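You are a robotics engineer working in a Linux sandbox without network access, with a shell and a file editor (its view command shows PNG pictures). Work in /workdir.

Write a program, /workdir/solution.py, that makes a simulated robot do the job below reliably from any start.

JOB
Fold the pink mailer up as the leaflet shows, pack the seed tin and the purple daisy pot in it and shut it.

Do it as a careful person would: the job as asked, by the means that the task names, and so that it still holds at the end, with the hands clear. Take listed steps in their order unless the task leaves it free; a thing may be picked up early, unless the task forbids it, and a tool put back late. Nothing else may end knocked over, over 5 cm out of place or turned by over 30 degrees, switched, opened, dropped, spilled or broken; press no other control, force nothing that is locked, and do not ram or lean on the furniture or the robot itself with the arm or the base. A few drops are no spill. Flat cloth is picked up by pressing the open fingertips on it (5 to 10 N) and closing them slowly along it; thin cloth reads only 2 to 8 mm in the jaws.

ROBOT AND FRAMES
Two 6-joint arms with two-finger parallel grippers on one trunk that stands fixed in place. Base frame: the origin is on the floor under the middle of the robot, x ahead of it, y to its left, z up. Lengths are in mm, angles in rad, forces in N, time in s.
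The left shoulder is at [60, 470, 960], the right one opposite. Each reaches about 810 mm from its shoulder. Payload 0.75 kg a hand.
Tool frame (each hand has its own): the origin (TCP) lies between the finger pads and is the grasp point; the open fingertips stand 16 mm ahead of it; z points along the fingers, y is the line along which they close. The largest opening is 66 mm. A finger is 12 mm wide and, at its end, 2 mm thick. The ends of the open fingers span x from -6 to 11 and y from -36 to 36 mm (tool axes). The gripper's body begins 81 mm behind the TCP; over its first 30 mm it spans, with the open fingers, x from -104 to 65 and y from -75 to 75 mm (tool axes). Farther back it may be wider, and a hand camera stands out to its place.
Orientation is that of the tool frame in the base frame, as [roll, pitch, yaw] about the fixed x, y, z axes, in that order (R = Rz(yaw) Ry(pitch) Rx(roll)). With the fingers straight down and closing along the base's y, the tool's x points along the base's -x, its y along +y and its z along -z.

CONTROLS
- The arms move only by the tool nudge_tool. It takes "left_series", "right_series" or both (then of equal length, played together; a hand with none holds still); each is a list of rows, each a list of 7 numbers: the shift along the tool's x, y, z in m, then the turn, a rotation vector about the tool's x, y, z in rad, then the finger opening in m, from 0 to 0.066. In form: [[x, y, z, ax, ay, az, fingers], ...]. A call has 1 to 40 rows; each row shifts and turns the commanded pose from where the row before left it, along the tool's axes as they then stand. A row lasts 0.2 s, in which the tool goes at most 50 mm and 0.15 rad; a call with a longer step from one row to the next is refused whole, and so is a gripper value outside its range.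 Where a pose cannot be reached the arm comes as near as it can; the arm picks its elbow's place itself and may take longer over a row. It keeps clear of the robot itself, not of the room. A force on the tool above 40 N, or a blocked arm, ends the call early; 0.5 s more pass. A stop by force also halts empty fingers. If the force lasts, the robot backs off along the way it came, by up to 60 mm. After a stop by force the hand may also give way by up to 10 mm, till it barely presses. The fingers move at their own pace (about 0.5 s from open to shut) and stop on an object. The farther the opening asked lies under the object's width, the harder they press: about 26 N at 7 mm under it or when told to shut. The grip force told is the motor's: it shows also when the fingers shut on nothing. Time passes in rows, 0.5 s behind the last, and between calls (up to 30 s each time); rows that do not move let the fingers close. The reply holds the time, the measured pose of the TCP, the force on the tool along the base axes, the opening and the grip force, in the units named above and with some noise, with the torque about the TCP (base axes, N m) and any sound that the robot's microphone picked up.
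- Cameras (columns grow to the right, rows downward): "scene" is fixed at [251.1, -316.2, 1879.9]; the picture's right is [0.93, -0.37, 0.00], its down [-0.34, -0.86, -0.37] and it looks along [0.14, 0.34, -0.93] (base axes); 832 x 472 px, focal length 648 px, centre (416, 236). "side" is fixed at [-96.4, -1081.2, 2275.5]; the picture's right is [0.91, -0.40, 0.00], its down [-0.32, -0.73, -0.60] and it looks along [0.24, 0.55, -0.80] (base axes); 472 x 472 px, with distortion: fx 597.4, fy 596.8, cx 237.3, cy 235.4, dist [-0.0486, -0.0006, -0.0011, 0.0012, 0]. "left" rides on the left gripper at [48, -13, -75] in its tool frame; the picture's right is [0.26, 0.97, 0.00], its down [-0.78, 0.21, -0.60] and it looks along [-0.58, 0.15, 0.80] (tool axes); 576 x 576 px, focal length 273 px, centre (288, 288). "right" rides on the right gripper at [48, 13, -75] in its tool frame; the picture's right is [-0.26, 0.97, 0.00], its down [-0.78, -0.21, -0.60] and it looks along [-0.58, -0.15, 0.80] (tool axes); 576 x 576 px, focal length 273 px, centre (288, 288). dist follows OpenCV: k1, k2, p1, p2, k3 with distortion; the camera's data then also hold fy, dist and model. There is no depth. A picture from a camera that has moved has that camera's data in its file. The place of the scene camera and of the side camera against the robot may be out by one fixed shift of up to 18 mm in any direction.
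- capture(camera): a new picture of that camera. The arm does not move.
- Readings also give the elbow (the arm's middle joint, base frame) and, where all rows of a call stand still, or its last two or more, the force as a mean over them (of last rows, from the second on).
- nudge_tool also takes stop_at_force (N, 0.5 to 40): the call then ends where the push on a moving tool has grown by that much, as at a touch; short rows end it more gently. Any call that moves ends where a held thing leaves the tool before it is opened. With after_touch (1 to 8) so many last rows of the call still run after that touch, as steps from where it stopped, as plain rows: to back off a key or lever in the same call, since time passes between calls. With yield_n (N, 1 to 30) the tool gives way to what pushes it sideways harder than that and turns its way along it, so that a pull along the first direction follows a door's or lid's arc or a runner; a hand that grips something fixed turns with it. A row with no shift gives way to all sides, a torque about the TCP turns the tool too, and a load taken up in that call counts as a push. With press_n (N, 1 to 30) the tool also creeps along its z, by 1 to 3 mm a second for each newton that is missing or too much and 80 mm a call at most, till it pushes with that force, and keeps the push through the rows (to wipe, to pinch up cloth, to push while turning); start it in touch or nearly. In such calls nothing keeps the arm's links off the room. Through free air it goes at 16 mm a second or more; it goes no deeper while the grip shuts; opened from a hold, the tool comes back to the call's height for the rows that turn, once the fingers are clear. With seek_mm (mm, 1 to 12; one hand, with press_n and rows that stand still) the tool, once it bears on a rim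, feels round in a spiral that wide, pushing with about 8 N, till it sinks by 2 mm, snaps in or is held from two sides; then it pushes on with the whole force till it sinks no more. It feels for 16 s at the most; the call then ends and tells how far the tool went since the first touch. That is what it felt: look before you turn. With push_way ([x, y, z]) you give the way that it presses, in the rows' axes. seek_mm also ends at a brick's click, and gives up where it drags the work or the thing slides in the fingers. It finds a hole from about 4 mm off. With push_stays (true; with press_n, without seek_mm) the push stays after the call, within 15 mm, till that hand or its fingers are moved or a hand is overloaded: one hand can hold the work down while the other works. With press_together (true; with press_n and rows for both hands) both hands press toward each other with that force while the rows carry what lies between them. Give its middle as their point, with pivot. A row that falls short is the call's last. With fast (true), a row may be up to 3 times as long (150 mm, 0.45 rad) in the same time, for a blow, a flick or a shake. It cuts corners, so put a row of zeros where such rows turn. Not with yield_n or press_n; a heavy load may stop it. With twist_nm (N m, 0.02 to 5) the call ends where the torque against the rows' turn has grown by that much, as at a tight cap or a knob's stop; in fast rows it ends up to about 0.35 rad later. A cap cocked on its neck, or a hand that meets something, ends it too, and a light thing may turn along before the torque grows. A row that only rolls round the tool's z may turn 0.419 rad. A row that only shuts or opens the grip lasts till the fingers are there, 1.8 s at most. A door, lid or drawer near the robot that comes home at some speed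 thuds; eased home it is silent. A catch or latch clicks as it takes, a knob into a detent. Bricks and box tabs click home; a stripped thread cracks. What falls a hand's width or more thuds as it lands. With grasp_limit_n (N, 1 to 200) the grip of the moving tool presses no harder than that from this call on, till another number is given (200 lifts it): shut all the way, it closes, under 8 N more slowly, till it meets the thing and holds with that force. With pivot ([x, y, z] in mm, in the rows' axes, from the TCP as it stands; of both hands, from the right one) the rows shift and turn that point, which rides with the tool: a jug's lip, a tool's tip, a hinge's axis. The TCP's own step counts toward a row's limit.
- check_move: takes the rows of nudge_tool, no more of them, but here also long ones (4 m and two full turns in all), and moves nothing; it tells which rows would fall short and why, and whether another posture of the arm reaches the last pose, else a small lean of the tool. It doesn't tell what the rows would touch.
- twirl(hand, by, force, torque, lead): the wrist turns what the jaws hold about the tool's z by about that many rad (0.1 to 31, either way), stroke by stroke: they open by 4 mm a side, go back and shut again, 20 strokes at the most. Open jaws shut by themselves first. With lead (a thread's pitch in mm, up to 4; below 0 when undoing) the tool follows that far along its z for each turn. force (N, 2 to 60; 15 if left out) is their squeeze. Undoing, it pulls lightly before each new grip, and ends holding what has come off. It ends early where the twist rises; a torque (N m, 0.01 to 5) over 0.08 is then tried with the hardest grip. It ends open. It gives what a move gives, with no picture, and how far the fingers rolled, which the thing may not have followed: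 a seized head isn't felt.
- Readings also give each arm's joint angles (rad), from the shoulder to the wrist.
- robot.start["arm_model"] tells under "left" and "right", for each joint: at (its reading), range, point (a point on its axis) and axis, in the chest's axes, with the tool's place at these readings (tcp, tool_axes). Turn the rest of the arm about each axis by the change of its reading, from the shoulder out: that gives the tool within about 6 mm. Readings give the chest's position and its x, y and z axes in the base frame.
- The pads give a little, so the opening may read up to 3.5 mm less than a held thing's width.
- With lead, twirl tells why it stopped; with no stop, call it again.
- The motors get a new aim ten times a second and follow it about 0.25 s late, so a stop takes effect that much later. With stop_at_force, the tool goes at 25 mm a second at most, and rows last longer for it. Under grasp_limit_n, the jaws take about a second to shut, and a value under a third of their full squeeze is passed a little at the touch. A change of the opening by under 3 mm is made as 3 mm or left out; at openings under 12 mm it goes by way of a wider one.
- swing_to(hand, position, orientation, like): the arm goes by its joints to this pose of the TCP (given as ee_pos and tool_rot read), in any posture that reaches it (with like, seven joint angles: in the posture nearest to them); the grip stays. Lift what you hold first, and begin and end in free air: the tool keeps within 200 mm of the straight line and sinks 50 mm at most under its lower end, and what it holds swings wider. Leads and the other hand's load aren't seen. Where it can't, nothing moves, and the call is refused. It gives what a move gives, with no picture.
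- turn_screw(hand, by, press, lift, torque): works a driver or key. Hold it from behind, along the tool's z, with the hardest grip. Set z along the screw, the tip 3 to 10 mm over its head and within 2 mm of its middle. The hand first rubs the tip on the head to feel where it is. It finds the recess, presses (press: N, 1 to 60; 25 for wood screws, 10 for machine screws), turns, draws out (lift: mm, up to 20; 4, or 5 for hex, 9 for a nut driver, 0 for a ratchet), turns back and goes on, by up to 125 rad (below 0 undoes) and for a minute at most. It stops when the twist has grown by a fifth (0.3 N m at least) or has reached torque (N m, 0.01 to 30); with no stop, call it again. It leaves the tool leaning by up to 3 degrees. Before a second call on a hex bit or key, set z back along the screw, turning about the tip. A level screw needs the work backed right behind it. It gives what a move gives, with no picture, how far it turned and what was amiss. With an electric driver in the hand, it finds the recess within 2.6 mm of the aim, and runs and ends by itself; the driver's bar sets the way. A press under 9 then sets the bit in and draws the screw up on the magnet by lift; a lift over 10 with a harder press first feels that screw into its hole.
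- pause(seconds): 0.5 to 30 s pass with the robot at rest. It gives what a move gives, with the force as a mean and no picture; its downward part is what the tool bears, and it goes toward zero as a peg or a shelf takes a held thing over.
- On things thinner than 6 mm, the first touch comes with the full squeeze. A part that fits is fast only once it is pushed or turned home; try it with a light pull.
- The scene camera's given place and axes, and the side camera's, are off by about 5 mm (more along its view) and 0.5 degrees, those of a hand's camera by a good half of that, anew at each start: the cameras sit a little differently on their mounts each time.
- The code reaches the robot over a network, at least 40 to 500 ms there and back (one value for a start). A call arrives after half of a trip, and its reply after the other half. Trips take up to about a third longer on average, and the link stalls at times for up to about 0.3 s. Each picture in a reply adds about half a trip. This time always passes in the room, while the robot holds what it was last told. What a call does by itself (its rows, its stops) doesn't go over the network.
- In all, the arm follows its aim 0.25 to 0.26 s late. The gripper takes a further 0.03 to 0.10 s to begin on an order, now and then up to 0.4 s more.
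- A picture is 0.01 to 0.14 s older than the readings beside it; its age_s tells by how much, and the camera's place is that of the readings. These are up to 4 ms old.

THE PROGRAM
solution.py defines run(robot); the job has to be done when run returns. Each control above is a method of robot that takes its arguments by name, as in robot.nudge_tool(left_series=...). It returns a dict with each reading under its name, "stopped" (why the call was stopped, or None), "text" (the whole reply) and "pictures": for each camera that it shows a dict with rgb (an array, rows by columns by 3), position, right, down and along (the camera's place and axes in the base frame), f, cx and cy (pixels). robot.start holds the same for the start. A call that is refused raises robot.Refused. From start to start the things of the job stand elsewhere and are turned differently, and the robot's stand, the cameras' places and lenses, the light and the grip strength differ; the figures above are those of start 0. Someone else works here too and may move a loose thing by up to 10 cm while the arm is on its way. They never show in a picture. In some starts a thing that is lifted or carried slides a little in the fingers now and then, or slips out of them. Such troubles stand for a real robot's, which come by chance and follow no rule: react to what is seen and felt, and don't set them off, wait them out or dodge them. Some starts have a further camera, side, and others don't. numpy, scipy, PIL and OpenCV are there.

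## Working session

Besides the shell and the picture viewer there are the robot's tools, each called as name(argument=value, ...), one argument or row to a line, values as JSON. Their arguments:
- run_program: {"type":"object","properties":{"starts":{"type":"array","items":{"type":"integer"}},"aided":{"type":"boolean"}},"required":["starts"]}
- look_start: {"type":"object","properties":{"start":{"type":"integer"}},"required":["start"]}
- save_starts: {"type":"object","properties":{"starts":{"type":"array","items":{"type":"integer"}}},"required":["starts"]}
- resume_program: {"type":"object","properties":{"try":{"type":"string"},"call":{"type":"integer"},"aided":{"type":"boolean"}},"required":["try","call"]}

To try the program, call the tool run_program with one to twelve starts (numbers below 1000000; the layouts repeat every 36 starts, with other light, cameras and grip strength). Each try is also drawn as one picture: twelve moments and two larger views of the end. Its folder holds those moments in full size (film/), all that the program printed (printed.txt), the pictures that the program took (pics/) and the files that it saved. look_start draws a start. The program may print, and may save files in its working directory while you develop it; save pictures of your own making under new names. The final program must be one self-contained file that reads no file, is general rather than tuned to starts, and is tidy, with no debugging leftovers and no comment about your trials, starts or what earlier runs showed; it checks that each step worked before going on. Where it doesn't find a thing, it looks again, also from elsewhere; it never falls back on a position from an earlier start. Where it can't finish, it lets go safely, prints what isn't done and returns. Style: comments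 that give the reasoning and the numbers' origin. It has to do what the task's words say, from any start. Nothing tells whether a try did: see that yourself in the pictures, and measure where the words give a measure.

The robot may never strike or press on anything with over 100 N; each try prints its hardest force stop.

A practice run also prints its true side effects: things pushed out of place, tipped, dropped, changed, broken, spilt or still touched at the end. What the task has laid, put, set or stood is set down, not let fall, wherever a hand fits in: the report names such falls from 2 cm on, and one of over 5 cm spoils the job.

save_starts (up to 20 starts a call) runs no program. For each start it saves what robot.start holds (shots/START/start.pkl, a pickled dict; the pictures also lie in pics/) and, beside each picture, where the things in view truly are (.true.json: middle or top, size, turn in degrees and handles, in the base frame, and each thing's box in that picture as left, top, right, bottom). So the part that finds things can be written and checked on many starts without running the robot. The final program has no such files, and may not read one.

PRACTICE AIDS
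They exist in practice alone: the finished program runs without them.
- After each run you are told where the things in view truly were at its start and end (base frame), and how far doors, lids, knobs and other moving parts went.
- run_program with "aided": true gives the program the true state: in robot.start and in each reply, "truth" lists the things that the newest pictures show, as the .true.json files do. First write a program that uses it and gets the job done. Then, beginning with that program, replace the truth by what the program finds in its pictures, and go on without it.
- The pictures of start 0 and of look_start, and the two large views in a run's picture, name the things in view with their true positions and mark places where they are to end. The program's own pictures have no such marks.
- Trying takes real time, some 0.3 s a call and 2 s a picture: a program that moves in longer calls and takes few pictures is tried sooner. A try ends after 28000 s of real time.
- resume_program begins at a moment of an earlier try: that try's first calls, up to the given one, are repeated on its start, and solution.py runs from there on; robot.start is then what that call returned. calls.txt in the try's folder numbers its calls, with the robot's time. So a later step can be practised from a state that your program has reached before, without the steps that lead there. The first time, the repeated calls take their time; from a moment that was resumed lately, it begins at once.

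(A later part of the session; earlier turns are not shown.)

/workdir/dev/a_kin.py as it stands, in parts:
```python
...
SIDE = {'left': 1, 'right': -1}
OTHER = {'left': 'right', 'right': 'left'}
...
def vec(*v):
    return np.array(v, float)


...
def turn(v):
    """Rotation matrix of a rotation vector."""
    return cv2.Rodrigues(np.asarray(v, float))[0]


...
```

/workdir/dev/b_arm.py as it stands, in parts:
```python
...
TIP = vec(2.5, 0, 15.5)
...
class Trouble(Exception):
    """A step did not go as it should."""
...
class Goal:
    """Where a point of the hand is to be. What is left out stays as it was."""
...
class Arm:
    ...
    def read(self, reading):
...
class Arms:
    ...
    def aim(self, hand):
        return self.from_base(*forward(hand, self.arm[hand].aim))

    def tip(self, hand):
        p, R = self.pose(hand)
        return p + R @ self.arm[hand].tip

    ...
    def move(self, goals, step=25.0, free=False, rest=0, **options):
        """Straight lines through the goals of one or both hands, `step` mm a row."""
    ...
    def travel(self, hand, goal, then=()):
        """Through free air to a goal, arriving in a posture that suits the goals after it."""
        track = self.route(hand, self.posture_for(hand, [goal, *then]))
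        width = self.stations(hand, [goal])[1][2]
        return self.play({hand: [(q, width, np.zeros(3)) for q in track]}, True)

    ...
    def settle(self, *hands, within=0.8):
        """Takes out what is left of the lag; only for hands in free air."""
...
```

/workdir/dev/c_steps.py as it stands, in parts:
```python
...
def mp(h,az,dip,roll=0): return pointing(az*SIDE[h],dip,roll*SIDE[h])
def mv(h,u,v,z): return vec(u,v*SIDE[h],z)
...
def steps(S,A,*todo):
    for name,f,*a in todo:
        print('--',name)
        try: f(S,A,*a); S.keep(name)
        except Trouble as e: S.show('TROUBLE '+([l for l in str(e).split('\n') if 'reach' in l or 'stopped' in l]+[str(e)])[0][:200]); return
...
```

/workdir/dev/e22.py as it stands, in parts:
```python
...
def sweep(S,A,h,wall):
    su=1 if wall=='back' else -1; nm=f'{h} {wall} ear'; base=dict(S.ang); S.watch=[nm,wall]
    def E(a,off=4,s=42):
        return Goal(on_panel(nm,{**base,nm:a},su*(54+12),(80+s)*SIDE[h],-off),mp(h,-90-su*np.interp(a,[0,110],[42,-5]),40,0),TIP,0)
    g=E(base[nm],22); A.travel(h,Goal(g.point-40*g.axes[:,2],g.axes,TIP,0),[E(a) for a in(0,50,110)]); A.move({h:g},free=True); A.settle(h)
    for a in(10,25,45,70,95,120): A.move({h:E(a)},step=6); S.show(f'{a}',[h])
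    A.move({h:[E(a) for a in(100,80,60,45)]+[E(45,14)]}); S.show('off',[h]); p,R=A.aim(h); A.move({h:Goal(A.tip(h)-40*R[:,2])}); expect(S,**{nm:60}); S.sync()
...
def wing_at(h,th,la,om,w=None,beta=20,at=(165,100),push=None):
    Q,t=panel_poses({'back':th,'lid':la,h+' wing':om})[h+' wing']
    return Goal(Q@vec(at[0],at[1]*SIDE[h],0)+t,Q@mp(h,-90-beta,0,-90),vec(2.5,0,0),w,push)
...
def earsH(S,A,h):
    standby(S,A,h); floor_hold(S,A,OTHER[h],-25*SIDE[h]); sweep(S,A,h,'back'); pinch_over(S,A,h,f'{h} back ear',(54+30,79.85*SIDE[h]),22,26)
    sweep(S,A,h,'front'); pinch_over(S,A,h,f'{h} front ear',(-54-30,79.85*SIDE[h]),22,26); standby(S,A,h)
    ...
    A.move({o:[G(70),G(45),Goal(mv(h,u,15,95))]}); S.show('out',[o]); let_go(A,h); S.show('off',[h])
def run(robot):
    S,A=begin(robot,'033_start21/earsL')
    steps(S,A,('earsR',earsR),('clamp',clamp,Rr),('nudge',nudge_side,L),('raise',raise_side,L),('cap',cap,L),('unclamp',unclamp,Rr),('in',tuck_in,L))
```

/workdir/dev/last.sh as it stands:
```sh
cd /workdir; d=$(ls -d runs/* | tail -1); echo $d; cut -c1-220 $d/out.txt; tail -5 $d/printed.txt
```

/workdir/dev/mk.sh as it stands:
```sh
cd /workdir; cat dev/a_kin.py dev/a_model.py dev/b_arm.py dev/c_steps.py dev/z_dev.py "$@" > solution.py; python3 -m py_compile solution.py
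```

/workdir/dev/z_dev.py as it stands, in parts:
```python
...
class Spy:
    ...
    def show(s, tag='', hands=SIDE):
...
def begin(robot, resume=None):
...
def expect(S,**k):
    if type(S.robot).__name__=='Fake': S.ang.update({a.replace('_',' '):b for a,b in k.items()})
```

resume_program(
  try="033_start21",
  call=146,
  aided=true,
)

```text
start 21: the program ran to its end; ended at 478 s after 59 calls; force stops 0; side effects: gift box right side is still touched; picture: runs/041_start21/film.png
truly, at the start (base frame, mm): pink mailer middle [344.0, 71.0, 741.0], turned -89.0 degrees; seed tin middle [460.0, -129.0, 749.0], turned 55.0 degrees; pink mailer inside top [348.0, 71.0, 743.0], turned -89.0 degrees; purple daisy pot middle [611.0, -109.0, 758.0], turned -142.0 degrees; pink mailer left back ear middle [427.0, 176.0, 741.0], turned to 0.0 degrees (shut 90.0, open 0.0); pink mailer left outer wall middle [342.0, 187.0, 741.0], turned to -0.0 degrees (shut 90.0, open 0.0); pink mailer left wall top middle [341.0, 223.0, 741.0], turned to 0.0 degrees (shut 90.0, open 0.0); pink mailer back wall middle [430.0, 73.0, 741.0], turned to -0.0 degrees (shut 90.0, open 0.0); pink mailer left inner wall middle [341.0, 258.0, 741.0], turned to 0.0 degrees (shut 90.0, open 0.0); pink mailer left front ear middle [257.0, 174.0, 741.0], turned to -0.0 degrees (shut 90.0, open 0.0); pink mailer left lid wing middle [514.0, 170.0, 741.0], turned to 0.0 degrees (shut 90.0, open 0.0); pink mailer front wall middle [258.0, 70.0, 741.0], turned to -0.0 degrees (shut 90.0, open 0.0); pink mailer lid middle [515.0, 74.0, 741.0], turned to -0.0 degrees (shut 90.0, open 0.0); pink mailer right back ear middle [430.0, -31.0, 741.0], turned to 0.0 degrees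 (shut 90.0, open 0.0); pink mailer right outer wall middle [345.0, -45.0, 741.0], turned to -0.0 degrees (shut 90.0, open 0.0); pink mailer right lid wing middle [517.0, -22.0, 741.0], turned to 0.0 degrees (shut 90.0, open 0.0)
truly, at the end (base frame, mm): pink mailer middle [388.0, 81.0, 742.0], turned -89.0 degrees; seed tin middle [531.0, -191.0, 749.0], turned 55.0 degrees; pink mailer inside top [392.0, 81.0, 743.0], turned -89.0 degrees; purple daisy pot middle [611.0, -109.0, 758.0], turned -142.0 degrees; pink mailer right outer wall middle [390.0, -35.0, 741.0], turned to 0.0 degrees (shut 90.0, open 0.0); pink mailer right front ear middle [342.0, -18.0, 776.0], turned to 39.8 degrees (shut 90.0, open 0.0); pink mailer right wall top middle [390.0, -71.0, 742.0], turned to 1.1 degrees (shut 90.0, open 0.0); pink mailer right back ear middle [453.0, -22.0, 771.0], turned to -4.9 degrees (shut 90.0, open 0.0); pink mailer left inner wall middle [386.0, 268.0, 743.0], turned to 0.4 degrees (shut 90.0, open 0.0); pink mailer left wall top middle [386.0, 233.0, 742.0], turned to 0.3 degrees (shut 90.0, open 0.0); pink mailer right inner wall middle [390.0, -106.0, 742.0], turned to -0.1 degrees (shut 90.0, open 0.0); pink mailer left outer wall middle [387.0, 197.0, 742.0], turned to 0.7 degrees (shut 90.0, open 0.0); pink mailer left front ear middle [348.0, 156.0, 778.0], turned to 100.7 degrees (shut 90.0, open 0.0); pink mailer back wall middle [450.0, 81.0, 773.0], turned to 76.3 degrees (shut 90.0, open 0.0); pink mailer left back ear middle [426.0, 157.0, 777.0], turned to 100.4 degrees (shut 90.0, open 0.0); pink mailer front wall middle [326.0, 80.0, 773.0], turned to 74.7 degrees (shut 90.0, open 0.0)
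truly, parts that move: pink mailer left back ear turns from 90 (shut) to 0 (open) degrees: 0 at the start, 0 to 101.1 on the way, 100.4 at the end; pink mailer left outer wall turns from 90 (shut) to 0 (open) degrees: -0 at the start, -0 to 1.4 on the way, 0.7 at the end; pink mailer left wall top turns from 90 (shut) to 0 (open) degrees: 0 at the start, -0.2 to 0.3 on the way, 0.3 at the end; pink mailer back wall turns from 90 (shut) to 0 (open) degrees: -0 at the start, -0 to 82.7 on the way, 76.3 at the end; pink mailer left inner wall turns from 90 (shut) to 0 (open) degrees: 0 at the start, 0 to 0.4 on the way, 0.4 at the end; pink mailer left front ear turns from 90 (shut) to 0 (open) degrees: -0 at the start, -0 to 101.1 on the way, 100.7 at the end; pink mailer left lid wing turns from 90 (shut) to 0 (open) degrees: 0 at the start, -1.1 to 13.8 on the way, 13.4 at the end; pink mailer front wall turns from 90 (shut) to 0 (open) degrees: -0 at the start, -0 to 92.2 on the way, 74.7 at the end
```

```bash
cd /workdir; sh dev/last.sh
```

```text
runs/041_start21
-- earsR
153 held |l [ 61.5 100.8 111.2] e[-0.2  0.8 -1. ] F[-2  1  8] w1.8 box[-6 -1  2] 1 0 front=69 back=83 lid=3 LFE=101 LBE=101 LW=-1 RT=1 RFE=-1 RBE=-7
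156 90 |r [ 35.2 -82.4  32.2] e[ 1.2 -0.2 -2. ] F[-1 -1  2] w31.9 box[-18  15   3] -13 1 back=80 lid=5 LO=1 LW=12 RBE=-2
157 120 |r [ 37.1 -71.5  33.1] e[ 1.  -1.5 -0.9] F[-5 -4  4] w26.8 box[-19  16   3] -13 1 LW=13 RBE=-3
158 154 |r [ 46.  -60.4  31.8] e[ 0.7 -1.  -0.9] F[-6 -4  3] w13.9 box[-19  16   3] -13 1 RBE=-5
159 shut |r [ 53.1 -60.2  30.2] e[ 0.9 -0.9 -1.7] F[-5 -5  3] box[-19  16   3] -13 1
160 off |r [  34.3 -102.7   34.4] e[0.3 2.1 0.2] F[ 6  4 -6] w31.7 box[-20  17   3] -15 1 lid=6 LW=14 RBE=-4
171 held |l [-54.2  32.2  45.9] e[ 1.4  0.2 -0.4] F[ 1 -3 16] w2.0 box[-1 28  2] -0 0 front=89 back=78 lid=0 LO=0 LBE=100 LW=13 RBE=-5
174 90 |r [-31.7 -84.2  29.9] e[-1.4 -1.9 -1.7] F[-4 -6  4] w31.7 box[0 0 2] 0 0 RFE=85
175 120 |r [-26.1 -78.8  25.5] e[ 6.3 -8.9 -6.1] F[ -5 -13   4] w26.8 box[0 2 2] 0 0 front=90 RFE=92
176 154 |r [-31.4 -72.3  24. ] e[ 10.3 -13.   -7.6] F[ -6 -16   4] w14.8 box[ 5 10  2] 2 0 RFE=93
177 shut |r [-42.1 -68.8  24.5] e[ 6.5 -9.4 -6.9] F[ -5 -13   4] box[ 8 14  2] 4 0 back=77 RFE=57
178 off |r [ -30.1 -104.9   29.9] e[ 0.2 -0.1 -1.8] F[ 3  5 -7] w31.9 box[12 19  2] 6 0 RFE=53
CHECKPOINT earsR 179
-- clamp
184 over |r [ 15.6 -63.   42.2] e[ 1.6 14.  26.2] F[ 1  3 26] w35.8 box[12 20  2] 6 0
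185 light |r [ 15.  -64.6  45.1] e[ 1.  15.2 29.1] F[ 4  8 12] w11.0 box[12 20  2] 6 0 front=89
186 slid |r [ 12.6 -64.1  43.5] e[ 7.6 15.8 35.5] F[ 6  7 17] box[12 20  2] 6 0 front=88
187 down |r [ 11.9 -62.4  39. ] e[ 6.9 17.5 36.5] F[-2 -5 32] box[12 20  2] 6 0
188 hard |r [ 13.2 -86.    0.4] e[ 8.2 -6.1 -2.1] F[ 7  6 21] box[ 2 11  1] 1 0 front=89 back=76 RFE=40
193 free |r [ 13.  -86.2   0.4] e[ 8.  -6.3 -2.1] F[ 4  3 22] box[ 2 11  2] 1 0 front=75
CHECKPOINT clamp 193
-- nudge
199 table |l [-14.4 225.6   0.3] e[-0.4  0.7  0.3] F[-4  4 18] box[-1  0  2] 0 0
200 edge |l [-14.3 221.    0.3] e[-0.3  2.1 -0.1] F[-5 16 11] box[-1  0  2] 0 0
201 66 |l [-21.  175.8  56.6] e[-7.  -4.1 -5.4] F[ 0  1 -4] box[-2 -1  2] 1 0 LO=1
202 off |l [-13.1 210.   69.5] e[ 0.9  0.1 -0.5] F[ 4 -4 -4] box[-2 -1  2] 1 0
CHECKPOINT nudge 202
-- raise
204 79 |l [-14.8 169.7  62.2] e[-0.7  0.6 -3.9] F[ 0  0 -5] w10.3 box[-2 -1  2] 1 0
205 pinch |l [-14.8 164.3  64.4] e[-0.7  0.2 -2.5] F[ 0  0 -4] box[-2 -1  2] 1 0
205 TROUBLE the left arm cannot reach [-17.3 155.7 117.9] [ 0.6  0.2  2.  -3.  -0.8  0.5] |l [-14.8 164.3  64.4] e[-0.7  0.2 -2.5] F[ 0  0 -4] |r [  8.7 -98.2   0.6] e[ 7.4 -7.2 -1.9] F[ 4  1 23] box[-2 -1  2] 1 0
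```

```bash
cd /workdir; python3 - <<'E'
s=open('dev/e22.py').read()
s=s[:s.index('def run(')]
s=s.replace("np.interp(a,[0,110],[42,-5])","np.interp(a,[0,110],[30,-5])").replace("A.travel(h,Goal(g.point-40*g.axes[:,2],g.axes,TIP,0),[E(a) for a in(0,50,110)])","A.travel(h,Goal(g.point+mv(h,0,25,15),g.axes,TIP,0),[E(a) for a in(0,50,110)])")
s+='''
def need(S,name,lo,hi):
    if type(S.robot).__name__!='Fake' and name not in S.stale and not lo<=S.ang[name]<=hi: raise Trouble(f'{name} is {S.ang[name]}')
def earsR(S,A):
    earsH(S,A,Rr); need(S,'right back ear',90,110); need(S,'right front ear',90,110)
def lid_back(S,A,h):
    need(S,'back',86,93); need(S,'front',86,93); S.watch=['lid',h+' wing']; th,la,om=S.ang['back'],S.ang['lid'],S.ang[h+' wing']
    g=wing_at(h,th,la,om,45); A.travel(h,Goal(g.point-55*g.axes[:,2],g.axes,g.tip,45),[g,wing_at(h,90,-34,-10)]); A.move({h:g},free=True); A.move({h:Goal(width=0)},rest=2)
    A.move({h:[wing_at(h,90,a,-14) for a in(-8,-16,-24,-34)]}); S.show('bent',[h]); A.move({h:[wing_at(h,90,a,-3) for a in(-24,-14)]})
    A.move({h:Goal(width=45)},rest=2); p,R=A.aim(h); A.move({h:Goal(A.tip(h)-55*R[:,2])}); S.show('off',[h]); expect(S,lid=-12,left_wing=0)
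def tilted(A,o,p,R,deg):
    s=SIDE[o]; Q=turn((-s*np.radians(deg),0,0)); c=vec(0,83.4*s,0); return Goal(c+Q@(p-c),Q@R,TIP,None,(0,0,0))
def cap(S,A,h,u=15):
    s=SIDE[h]; o=OTHER[h]; S.watch=[h+' outer',h+' top',h+' inner']; p0,R0=A.aim(o); p0=p0+R0@TIP
    def G(a):
        R=mp(h,-78,np.interp(a,[40,90],[38,30]),0); c,n=np.cos(np.radians(a)),np.sin(np.radians(a))
        if a<=60: return Goal(mv(h,u,83.4+135.5*c-34*.5+4*.87,1.4+135.5*n-34*.87-4*.5),R,TIP,0)
        r=np.interp(a,[60,90],[101.5,80]); return Goal(mv(h,u,83.4+r*c+4*n,1.4+r*n-4*c),R,TIP,0)
    R=mp(h,-78,38,0); A.travel(h,Goal(mv(h,u,240,30),R,TIP,0),[G(a) for a in(20,60,90)]); A.move({h:Goal(mv(h,u,232,9))},free=True); A.settle(h)
    A.move({o:tilted(A,o,p0,R0,10)},step=6); S.show('tilt')
    A.move({h:Goal(mv(h,u,203,9))},step=8); S.show('under',[h]); A.move({h:G(24)},step=8); S.show('lifted',[h])
    A.move({o:[tilted(A,o,p0,R0,0),Goal(push=(0,0,-14))],h:[G(30),G(36)]},step=6); S.show('level')
    A.move({h:[G(a) for a in(44,52,60)]}); S.show('60',[h]); A.move({h:[G(a) for a in(68,76,84,90)]}); S.show('90',[h]); need(S,h+' outer',70,95)
    for v,z,F in((80,80,0),(75,78,0),(69,75,2),(64,71,4),(64,70,8),(64,70,14)): A.move({h:Goal(mv(h,u,v,z),push=mv(h,0,-F/4,-F))},step=3); S.show(f'{v} {F}',[h])
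    need(S,h+' top',70,120)
def run(robot):
    S,A=begin(robot,'033_start21/earsL')
    steps(S,A,('earsR',earsR),('hold',regrip,L),('clamp',clamp,Rr),('lid',lid_back,L),('cap',cap,L),('unclamp',unclamp,Rr),('in',tuck_in,L))
'''
open('dev/e23.py','w').write(s)
E
sh dev/mk.sh dev/e23.py; python3 dev/fake.py 21; cut -c1-150 tmp/out.txt | grep -i "trouble"; python3 dev/viz.py tmp/trace.pkl | sed 's/[lr]\.[a-z]*[+-]1-[a-z ]*-*[0-9]*;*//g' | grep '\.' | cut -c1-200 | head -12
```

```text
dry ok 93 180.5
159; 120;     r.rail-right wing -1
165; 120;       r.d405-right wing -0
166; 154;           r.d405-right wing -10
167; shut;            r.d405-right wing -10
197; over;  l.cam-r.rail 8
198; light;        l.cam-r.rail 11
231; in; r.rail-right front ear 2
232; a70 0; .fing-1 12
233; a80 0; .fing-1 11; .fing-1 6
234; a86 0;    .fing-1 9; .fing-1 3
235; a90 0;    .fing-1 8; .fing-1 14; .rail 15; .fing-1 2; .fing-1 12; .rail 15
236; a90 3;    .fing-1 8; .fing-1 14; .rail 15; .fing-1 2; .fing-1 12; .rail 15
```

resume_program(
  try="033_start21",
  call=146,
  aided=true,
)

```text
start 21: the program ran to its end; ended at 508 s after 68 calls; force stops 0; side effects: gift box is still touched; gift box right dust is still touched; gift box right back ear is still touched; picture: runs/042_start21/film.png
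truly, at the start (base frame, mm): pink mailer middle [344.0, 71.0, 741.0], turned -89.0 degrees; seed tin middle [460.0, -129.0, 749.0], turned 55.0 degrees; pink mailer inside top [348.0, 71.0, 743.0], turned -89.0 degrees; purple daisy pot middle [611.0, -109.0, 758.0], turned -142.0 degrees; pink mailer left back ear middle [427.0, 176.0, 741.0], turned to 0.0 degrees (shut 90.0, open 0.0); pink mailer left outer wall middle [342.0, 187.0, 741.0], turned to -0.0 degrees (shut 90.0, open 0.0); pink mailer left wall top middle [341.0, 223.0, 741.0], turned to 0.0 degrees (shut 90.0, open 0.0); pink mailer back wall middle [430.0, 73.0, 741.0], turned to -0.0 degrees (shut 90.0, open 0.0); pink mailer left inner wall middle [341.0, 258.0, 741.0], turned to 0.0 degrees (shut 90.0, open 0.0); pink mailer left front ear middle [257.0, 174.0, 741.0], turned to -0.0 degrees (shut 90.0, open 0.0); pink mailer left lid wing middle [514.0, 170.0, 741.0], turned to 0.0 degrees (shut 90.0, open 0.0); pink mailer front wall middle [258.0, 70.0, 741.0], turned to -0.0 degrees (shut 90.0, open 0.0); pink mailer lid middle [515.0, 74.0, 741.0], turned to -0.0 degrees (shut 90.0, open 0.0); pink mailer right back ear middle [430.0, -31.0, 741.0], turned to 0.0 degrees (shut 90.0, open 0.0); pink mailer right outer wall middle [345.0, -45.0, 741.0], turned to -0.0 degrees (shut 90.0, open 0.0); pink mailer right lid wing middle [517.0, -22.0, 741.0], turned to 0.0 degrees (shut 90.0, open 0.0)
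truly, at the end (base frame, mm): pink mailer middle [385.0, 49.0, 741.0], turned -88.0 degrees; seed tin middle [531.0, -191.0, 749.0], turned 55.0 degrees; pink mailer inside top [389.0, 49.0, 743.0], turned -88.0 degrees; purple daisy pot middle [611.0, -109.0, 758.0], turned -142.0 degrees; pink mailer right back ear middle [417.0, -30.0, 772.0], turned to 89.3 degrees (shut 90.0, open 0.0); pink mailer right outer wall middle [388.0, -67.0, 742.0], turned to 0.0 degrees (shut 90.0, open 0.0); pink mailer right front ear middle [348.0, -32.0, 778.0], turned to 90.5 degrees (shut 90.0, open 0.0); pink mailer right wall top middle [389.0, -103.0, 742.0], turned to 0.7 degrees (shut 90.0, open 0.0); pink mailer back wall middle [439.0, 51.0, 774.0], turned to 90.5 degrees (shut 90.0, open 0.0); pink mailer front wall middle [323.0, 47.0, 773.0], turned to 74.9 degrees (shut 90.0, open 0.0); pink mailer right inner wall middle [390.0, -138.0, 742.0], turned to -0.0 degrees (shut 90.0, open 0.0); pink mailer right lid wing middle [444.0, -45.0, 859.0], turned to -2.5 degrees (shut 90.0, open 0.0); pink mailer lid middle [440.0, 51.0, 859.0], turned to -2.5 degrees (shut 90.0, open 0.0); pink mailer left lid wing middle [434.0, 146.0, 859.0], turned to 8.0 degrees (shut 90.0, open 0.0); pink mailer left back ear middle [413.0, 125.0, 772.0], turned to 100.9 degrees (shut 90.0, open 0.0); pink mailer left front ear middle [344.0, 123.0, 778.0], turned to 100.9 degrees (shut 90.0, open 0.0)
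truly, parts that move: pink mailer left back ear turns from 90 (shut) to 0 (open) degrees: 0 at the start, 0 to 104.1 on the way, 100.9 at the end; pink mailer left outer wall turns from 90 (shut) to 0 (open) degrees: -0 at the start, -0 to 0.1 on the way, 0.1 at the end; pink mailer left wall top turns from 90 (shut) to 0 (open) degrees: 0 at the start, -0.2 to 0 on the way, -0.2 at the end; pink mailer back wall turns from 90 (shut) to 0 (open) degrees: -0 at the start, -0 to 90.5 on the way, 90.5 at the end; pink mailer left inner wall turns from 90 (shut) to 0 (open) degrees: 0 at the start, 0 to 0.3 on the way, 0.3 at the end; pink mailer left front ear turns from 90 (shut) to 0 (open) degrees: -0 at the start, -0 to 104.8 on the way, 100.9 at the end; pink mailer left lid wing turns from 90 (shut) to 0 (open) degrees: 0 at the start, 0 to 8 on the way, 8 at the end; pink mailer front wall turns from 90 (shut) to 0 (open) degrees: -0 at the start, -0 to 90.1 on the way, 74.9 at the end
```

```bash
cd /workdir; sh dev/last.sh
```

```text
runs/042_start21
-- earsR
157 10 |r [  58.1 -125.    14.5] e[ 4.8 -3.   0.7] F[11  4 -5] box[0 0 2] 0 0 front=62 back=77 LFE=104 LBE=103 LW=8 RT=1 RFE=-1 RBE=7
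158 25 |r [  49.1 -123.5   16.9] e[ 6.4 -3.8  0.7] F[11  4 -6] box[0 0 2] 0 0 RBE=18
159 45 |r [  38.4 -117.8   19.5] e[ 8.1 -5.4  0.5] F[ 9  2 -5] box[-1  0  1] 0 0 RBE=34
160 70 |r [  26.7 -103.6   21.1] e[ 7.4 -5.6 -0.3] F[ 8  3 -5] box[-1  0  2] 0 0 back=78 RBE=59
161 95 |r [ 19.8 -84.6  21.5] e[ 4.5 -4.4 -0.8] F[ 8  2 -5] box[-1  1  2] 0 0 LBE=104 RBE=88
162 120 |r [ 18.5 -67.8  20.6] e[-0.6 -5.6 -0.9] F[-5 -5  2] box[-1  1  1] 0 0 back=77 LFE=105 RBE=111
163 off |r [  34.3 -121.1   18.2] e[-2.8 -1.5  0.8] F[-6 -3  4] box[-1  1  1] 0 0 RBE=56
167 90 |r [ 42.2 -87.4  36.2] e[ 5.  -5.2  0.2] F[-4 -4  2] w32.0 box[0 1 1] 0 0 RBE=82
168 120 |r [ 42.7 -75.1  34.5] e[ 3.5 -5.2 -1. ] F[-7 -5  4] w27.2 box[1 1 1] 0 0 back=74 LBE=103 RBE=111
169 154 |r [ 54.2 -65.8  31.4] e[ 6.  -6.5 -2.1] F[-7 -5  4] w14.8 box[1 1 1] 0 0 back=69 lid=-1 LBE=101 RBE=147
170 shut |r [ 61.  -65.1  29.9] e[ 5.9 -5.7 -2. ] F[-3 -6  4] w4.0 box[1 1 1] 1 0 back=76 lid=0 RBE=172
171 off |r [  39.5 -104.4   35.8] e[ 2.3  0.4 -0.1] F[ 7  4 -5] w31.1 box[1 1 1] 1 0 back=74 RBE=95
178 10 |r [ -59.  -121.6   12.2] e[-2.4  0.5 -1.4] F[-3 -2 -6] box[1 1 1] 1 0 RFE=12
179 25 |r [ -48.7 -119.6   17.9] e[-1.7  0.2 -0.8] F[-4 -3 -3] box[1 1 1] 1 0 RFE=25
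180 45 |r [ -36.2 -110.9   25.4] e[-0.5  1.5  0.9] F[-5 -4  2] box[1 1 1] 1 0 RFE=46
181 70 |r [-25.1 -97.7  30.3] e[0.6 0.4 0.6] F[-5 -4  3] box[1 1 1] 1 0 RFE=71
182 95 |r [-21.9 -79.6  33.1] e[0.1 0.5 1.4] F[-5 -5  2] box[1 1 1] 1 0 RFE=96
183 120 |r [-23.1 -62.4  30.9] e[ 2.3 -0.1  1. ] F[-5 -5  3] box[1 1 1] 1 0 RFE=119
184 off |r [ -40.2 -116.6   22.8] e[1.7 2.9 1.5] F[ 4  3 -7] box[1 1 1] 1 0 RFE=60
188 90 |r [-45.4 -83.   38.8] e[ 1.2 -0.8 -0.3] F[-3 -4  3] w32.0 box[0 0 1] 0 0 RFE=90
189 120 |r [-45.8 -72.7  36.6] e[ 2.6 -2.8 -1.6] F[-4 -5  3] w27.2 box[0 0 1] 0 0 RFE=112
190 154 |r [-55.5 -62.4  30.3] e[ 1.1 -3.1 -3.6] F[-5 -6  2] w13.3 box[1 1 1] 0 0 front=63 LFE=104 RFE=152
191 shut |r [-63.5 -60.9  25.4] e[-0.6 -1.6 -5.2] F[-6 -9  5] w4.9 box[2 2 1] 1 0 LFE=103 RFE=172
192 off |r [ -45.8 -103.8   40.5] e[0.8 1.1 1.4] F[ 3  3 -6] w32.0 box[2 2 1] 1 0 front=62 LFE=101 RFE=101
CHECKPOINT earsR 194
-- hold
201 held |l [-55.   32.5  44.8] e[ 0.6  0.5 -1.6] F[-2  0 15] w1.8 box[-3  0  2] -1 0 front=90
CHECKPOINT hold 201
-- clamp
206 over |r [ 14.1 -75.5  16.7] e[0.1 1.5 0.7] F[ 7  9 -3] w36.0 box[0 0 2] 0 0
207 light |r [ 14.1 -79.   15.5] e[ 0.1  0.8 -0.5] F[ 4  7 -3] w9.2 box[0 0 2] 0 0 RFE=98 RBE=94
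208 slid |r [ 11.6 -81.   11.5] e[ 6.6 -1.1  3.5] F[ 8 10  0] w2.9 box[0 0 2] 0 0 back=80 RFE=91 RBE=88
209 down |r [  6.9 -80.5   1.2] e[ 1.9 -0.7 -1.3] F[2 1 7] w3.1 box[0 0 1] 0 0 back=90 lid=-2 RFE=90 RBE=89 RW=-2
210 hard |r [  6.8 -80.4   0.8] e[ 1.8 -0.5 -1.7] F[ 1 -1 14] w2.0 box[0 0 1] 0 0
214 free |r [  6.6 -80.5   0.9] e[ 1.6 -0.7 -1.6] F[ 2  1 15] w2.0 box[0 0 1] 0 0 front=75
CHECKPOINT clamp 214
-- lid
214 TROUBLE front is 74.9 |l [-30.1 214.4 148.5] e[ 0.4 -0.5 -1.5] F[ 3 -1 -2] |r [  7.1 -80.4   0.9] e[ 1.6 -0.7 -1.6] F[ 2  1 15] w2.0 box[0 0 1] 1 0
```

```bash
cd /workdir; ls; ls dev; wc -l dev/*.py; cat dev/mk.sh; cat dev/a_model.py
```

```text
__pycache__
dev
pics
runs
shots
solution.py
start0
tmp
a_kin.py
a_model.py
b_arm.py
bot1.py
bot2.py
c_steps.py
card0.py
e1.py
e10.py
e11.py
e12.py
e13.py
e14.py
e15.py
e16.py
e17.py
e18.py
e19.py
e2.py
e20.py
e21.py
e22.py
e23.py
e3.py
e4.py
e5.py
e6.py
e7.py
e8.py
e9.py
fake.py
kin0.py
last.sh
lib0.py
lib1.py
mk.sh
mont.py
srch.py
viz.py
z_dev.py
   105 dev/a_kin.py
    65 dev/a_model.py
   316 dev/b_arm.py
    82 dev/bot1.py
   105 dev/bot2.py
   125 dev/c_steps.py
    84 dev/card0.py
    22 dev/e1.py
    22 dev/e10.py
    19 dev/e11.py
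    29 dev/e12.py
    27 dev/e13.py
     3 dev/e14.py
    23 dev/e15.py
    28 dev/e16.py
    68 dev/e17.py
    82 dev/e18.py
    84 dev/e19.py
    17 dev/e2.py
    94 dev/e20.py
   109 dev/e21.py
   168 dev/e22.py
   193 dev/e23.py
    14 dev/e3.py
    15 dev/e4.py
    17 dev/e5.py
    12 dev/e6.py
    23 dev/e7.py
    27 dev/e8.py
    19 dev/e9.py
    29 dev/fake.py
    19 dev/kin0.py
    70 dev/lib0.py
    21 dev/lib1.py
    10 dev/mont.py
    45 dev/srch.py
    65 dev/viz.py
    81 dev/z_dev.py
  2337 total
cd /workdir; cat dev/a_kin.py dev/a_model.py dev/b_arm.py dev/c_steps.py dev/z_dev.py "$@" > solution.py; python3 -m py_compile solution.py


# ---------------------------------------------------------------- the mailer

CARD = 2.8


def mirrored(half):
    return half + [(u, -v) for u, v in half[::-1]]


def die_line():
    """Each panel of the flat blank: its parent, a point on its crease, the axis it folds
    up about and its outline. The mailer's frame has its origin on the table under the
    middle of the floor, u toward the lid, v to the left and z up."""
    panels = {
        'floor': (None, None, None, mirrored([(-54, 83.4), (54, 83.4)])),
        'front': ('floor', (-54, 0), (0, 1), mirrored([(-108.2, 0.1), (-111, 7), (-118.2, 10), (-118.2, 79.85), (-54, 79.85)])),
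        'back': ('floor', (54, 0), (0, -1), mirrored([(54, 79.85), (119, 79.85)])),
        'lid': ('back', (119, 0), (0, -1), mirrored([(119, 72), (223.7, 72)])),
        'tuck': ('lid', (223.7, 0), (0, -1), mirrored([(223.7, 67.8), (261.4, 67.8), (271.4, 65.1), (279.2, 58.5), (283.1, 48.5)]))}
    ear = [(56.5, 79.85), (56.5, 124.5), (61, 130.2), (101.3, 130.2), (115.3, 105), (116.7, 79.85)]
    wing = [(121.5, 72), (123.4, 82.6), (126.8, 91.2), (134.7, 102.7), (146.8, 114.6), (165.9, 128.5), (197.8, 128.4), (217.8, 72)]
    for side, s in SIDE.items():
        for name, parent, outline in (
                ('outer', 'floor', [(-55.6, 83.4), (-55.6, 148.2), (55.6, 148.2), (55.6, 83.4)]),
                ('top', side + ' outer', [(-51.6, 148.2), (-51.5, 155.1), (51.5, 155.1), (51.6, 148.2)]),
                ('inner', side + ' top', [(-51.5, 155.1), (-48.5, 218.9), (48.5, 218.9), (51.5, 155.1)]),
                ('front ear', 'front', [(-u, v) for u, v in ear]), ('back ear', 'back', ear), ('wing', 'lid', wing)):
            panels[f'{side} {name}'] = (parent, (0, s * outline[0][1]), (s, 0), [(u, s * v) for u, v in outline])
    return panels


PANELS = die_line()


def panel_poses(angles):
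    """For each panel the turn and shift that take a flat point (u, v, height over the
    card's middle) to its place when the creases are folded by `angles` (degrees)."""
    poses = {'floor': (np.eye(3), vec(0, 0, CARD / 2))}
    for name, (parent, point, axis, _) in PANELS.items():
        if parent:
            R, t = poses[parent]
            Q, c = turn(np.radians(angles.get(name, 0)) * vec(*axis, 0)), vec(*point, 0)
            poses[name] = (R @ Q, R @ (c - Q @ c) + t)
    return poses


def on_panel(name, angles, u, v, height=0.0):
    R, t = panel_poses(angles)[name]
    return R @ vec(u, v, height) + t


def panel_grid(outline, step):
    """Points spread over a panel and along its rim."""
    corners = np.array(outline, np.float32)
    (u0, v0), (u1, v1) = corners.min(0), corners.max(0)
    points = [p for p in np.mgrid[u0:u1:step, v0:v1:step].reshape(2, -1).T
              if cv2.pointPolygonTest(corners, (float(p[0]), float(p[1])), True) > step / 3]
    for a, b in zip(corners, np.roll(corners, -1, 0)):
        points += list(np.linspace(a, b, int(np.linalg.norm(b - a) / step) + 1, endpoint=False))
    return np.c_[np.array(points), np.zeros(len(points))]


COARSE = {name: panel_grid(panel[3], 22) for name, panel in PANELS.items()}
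```

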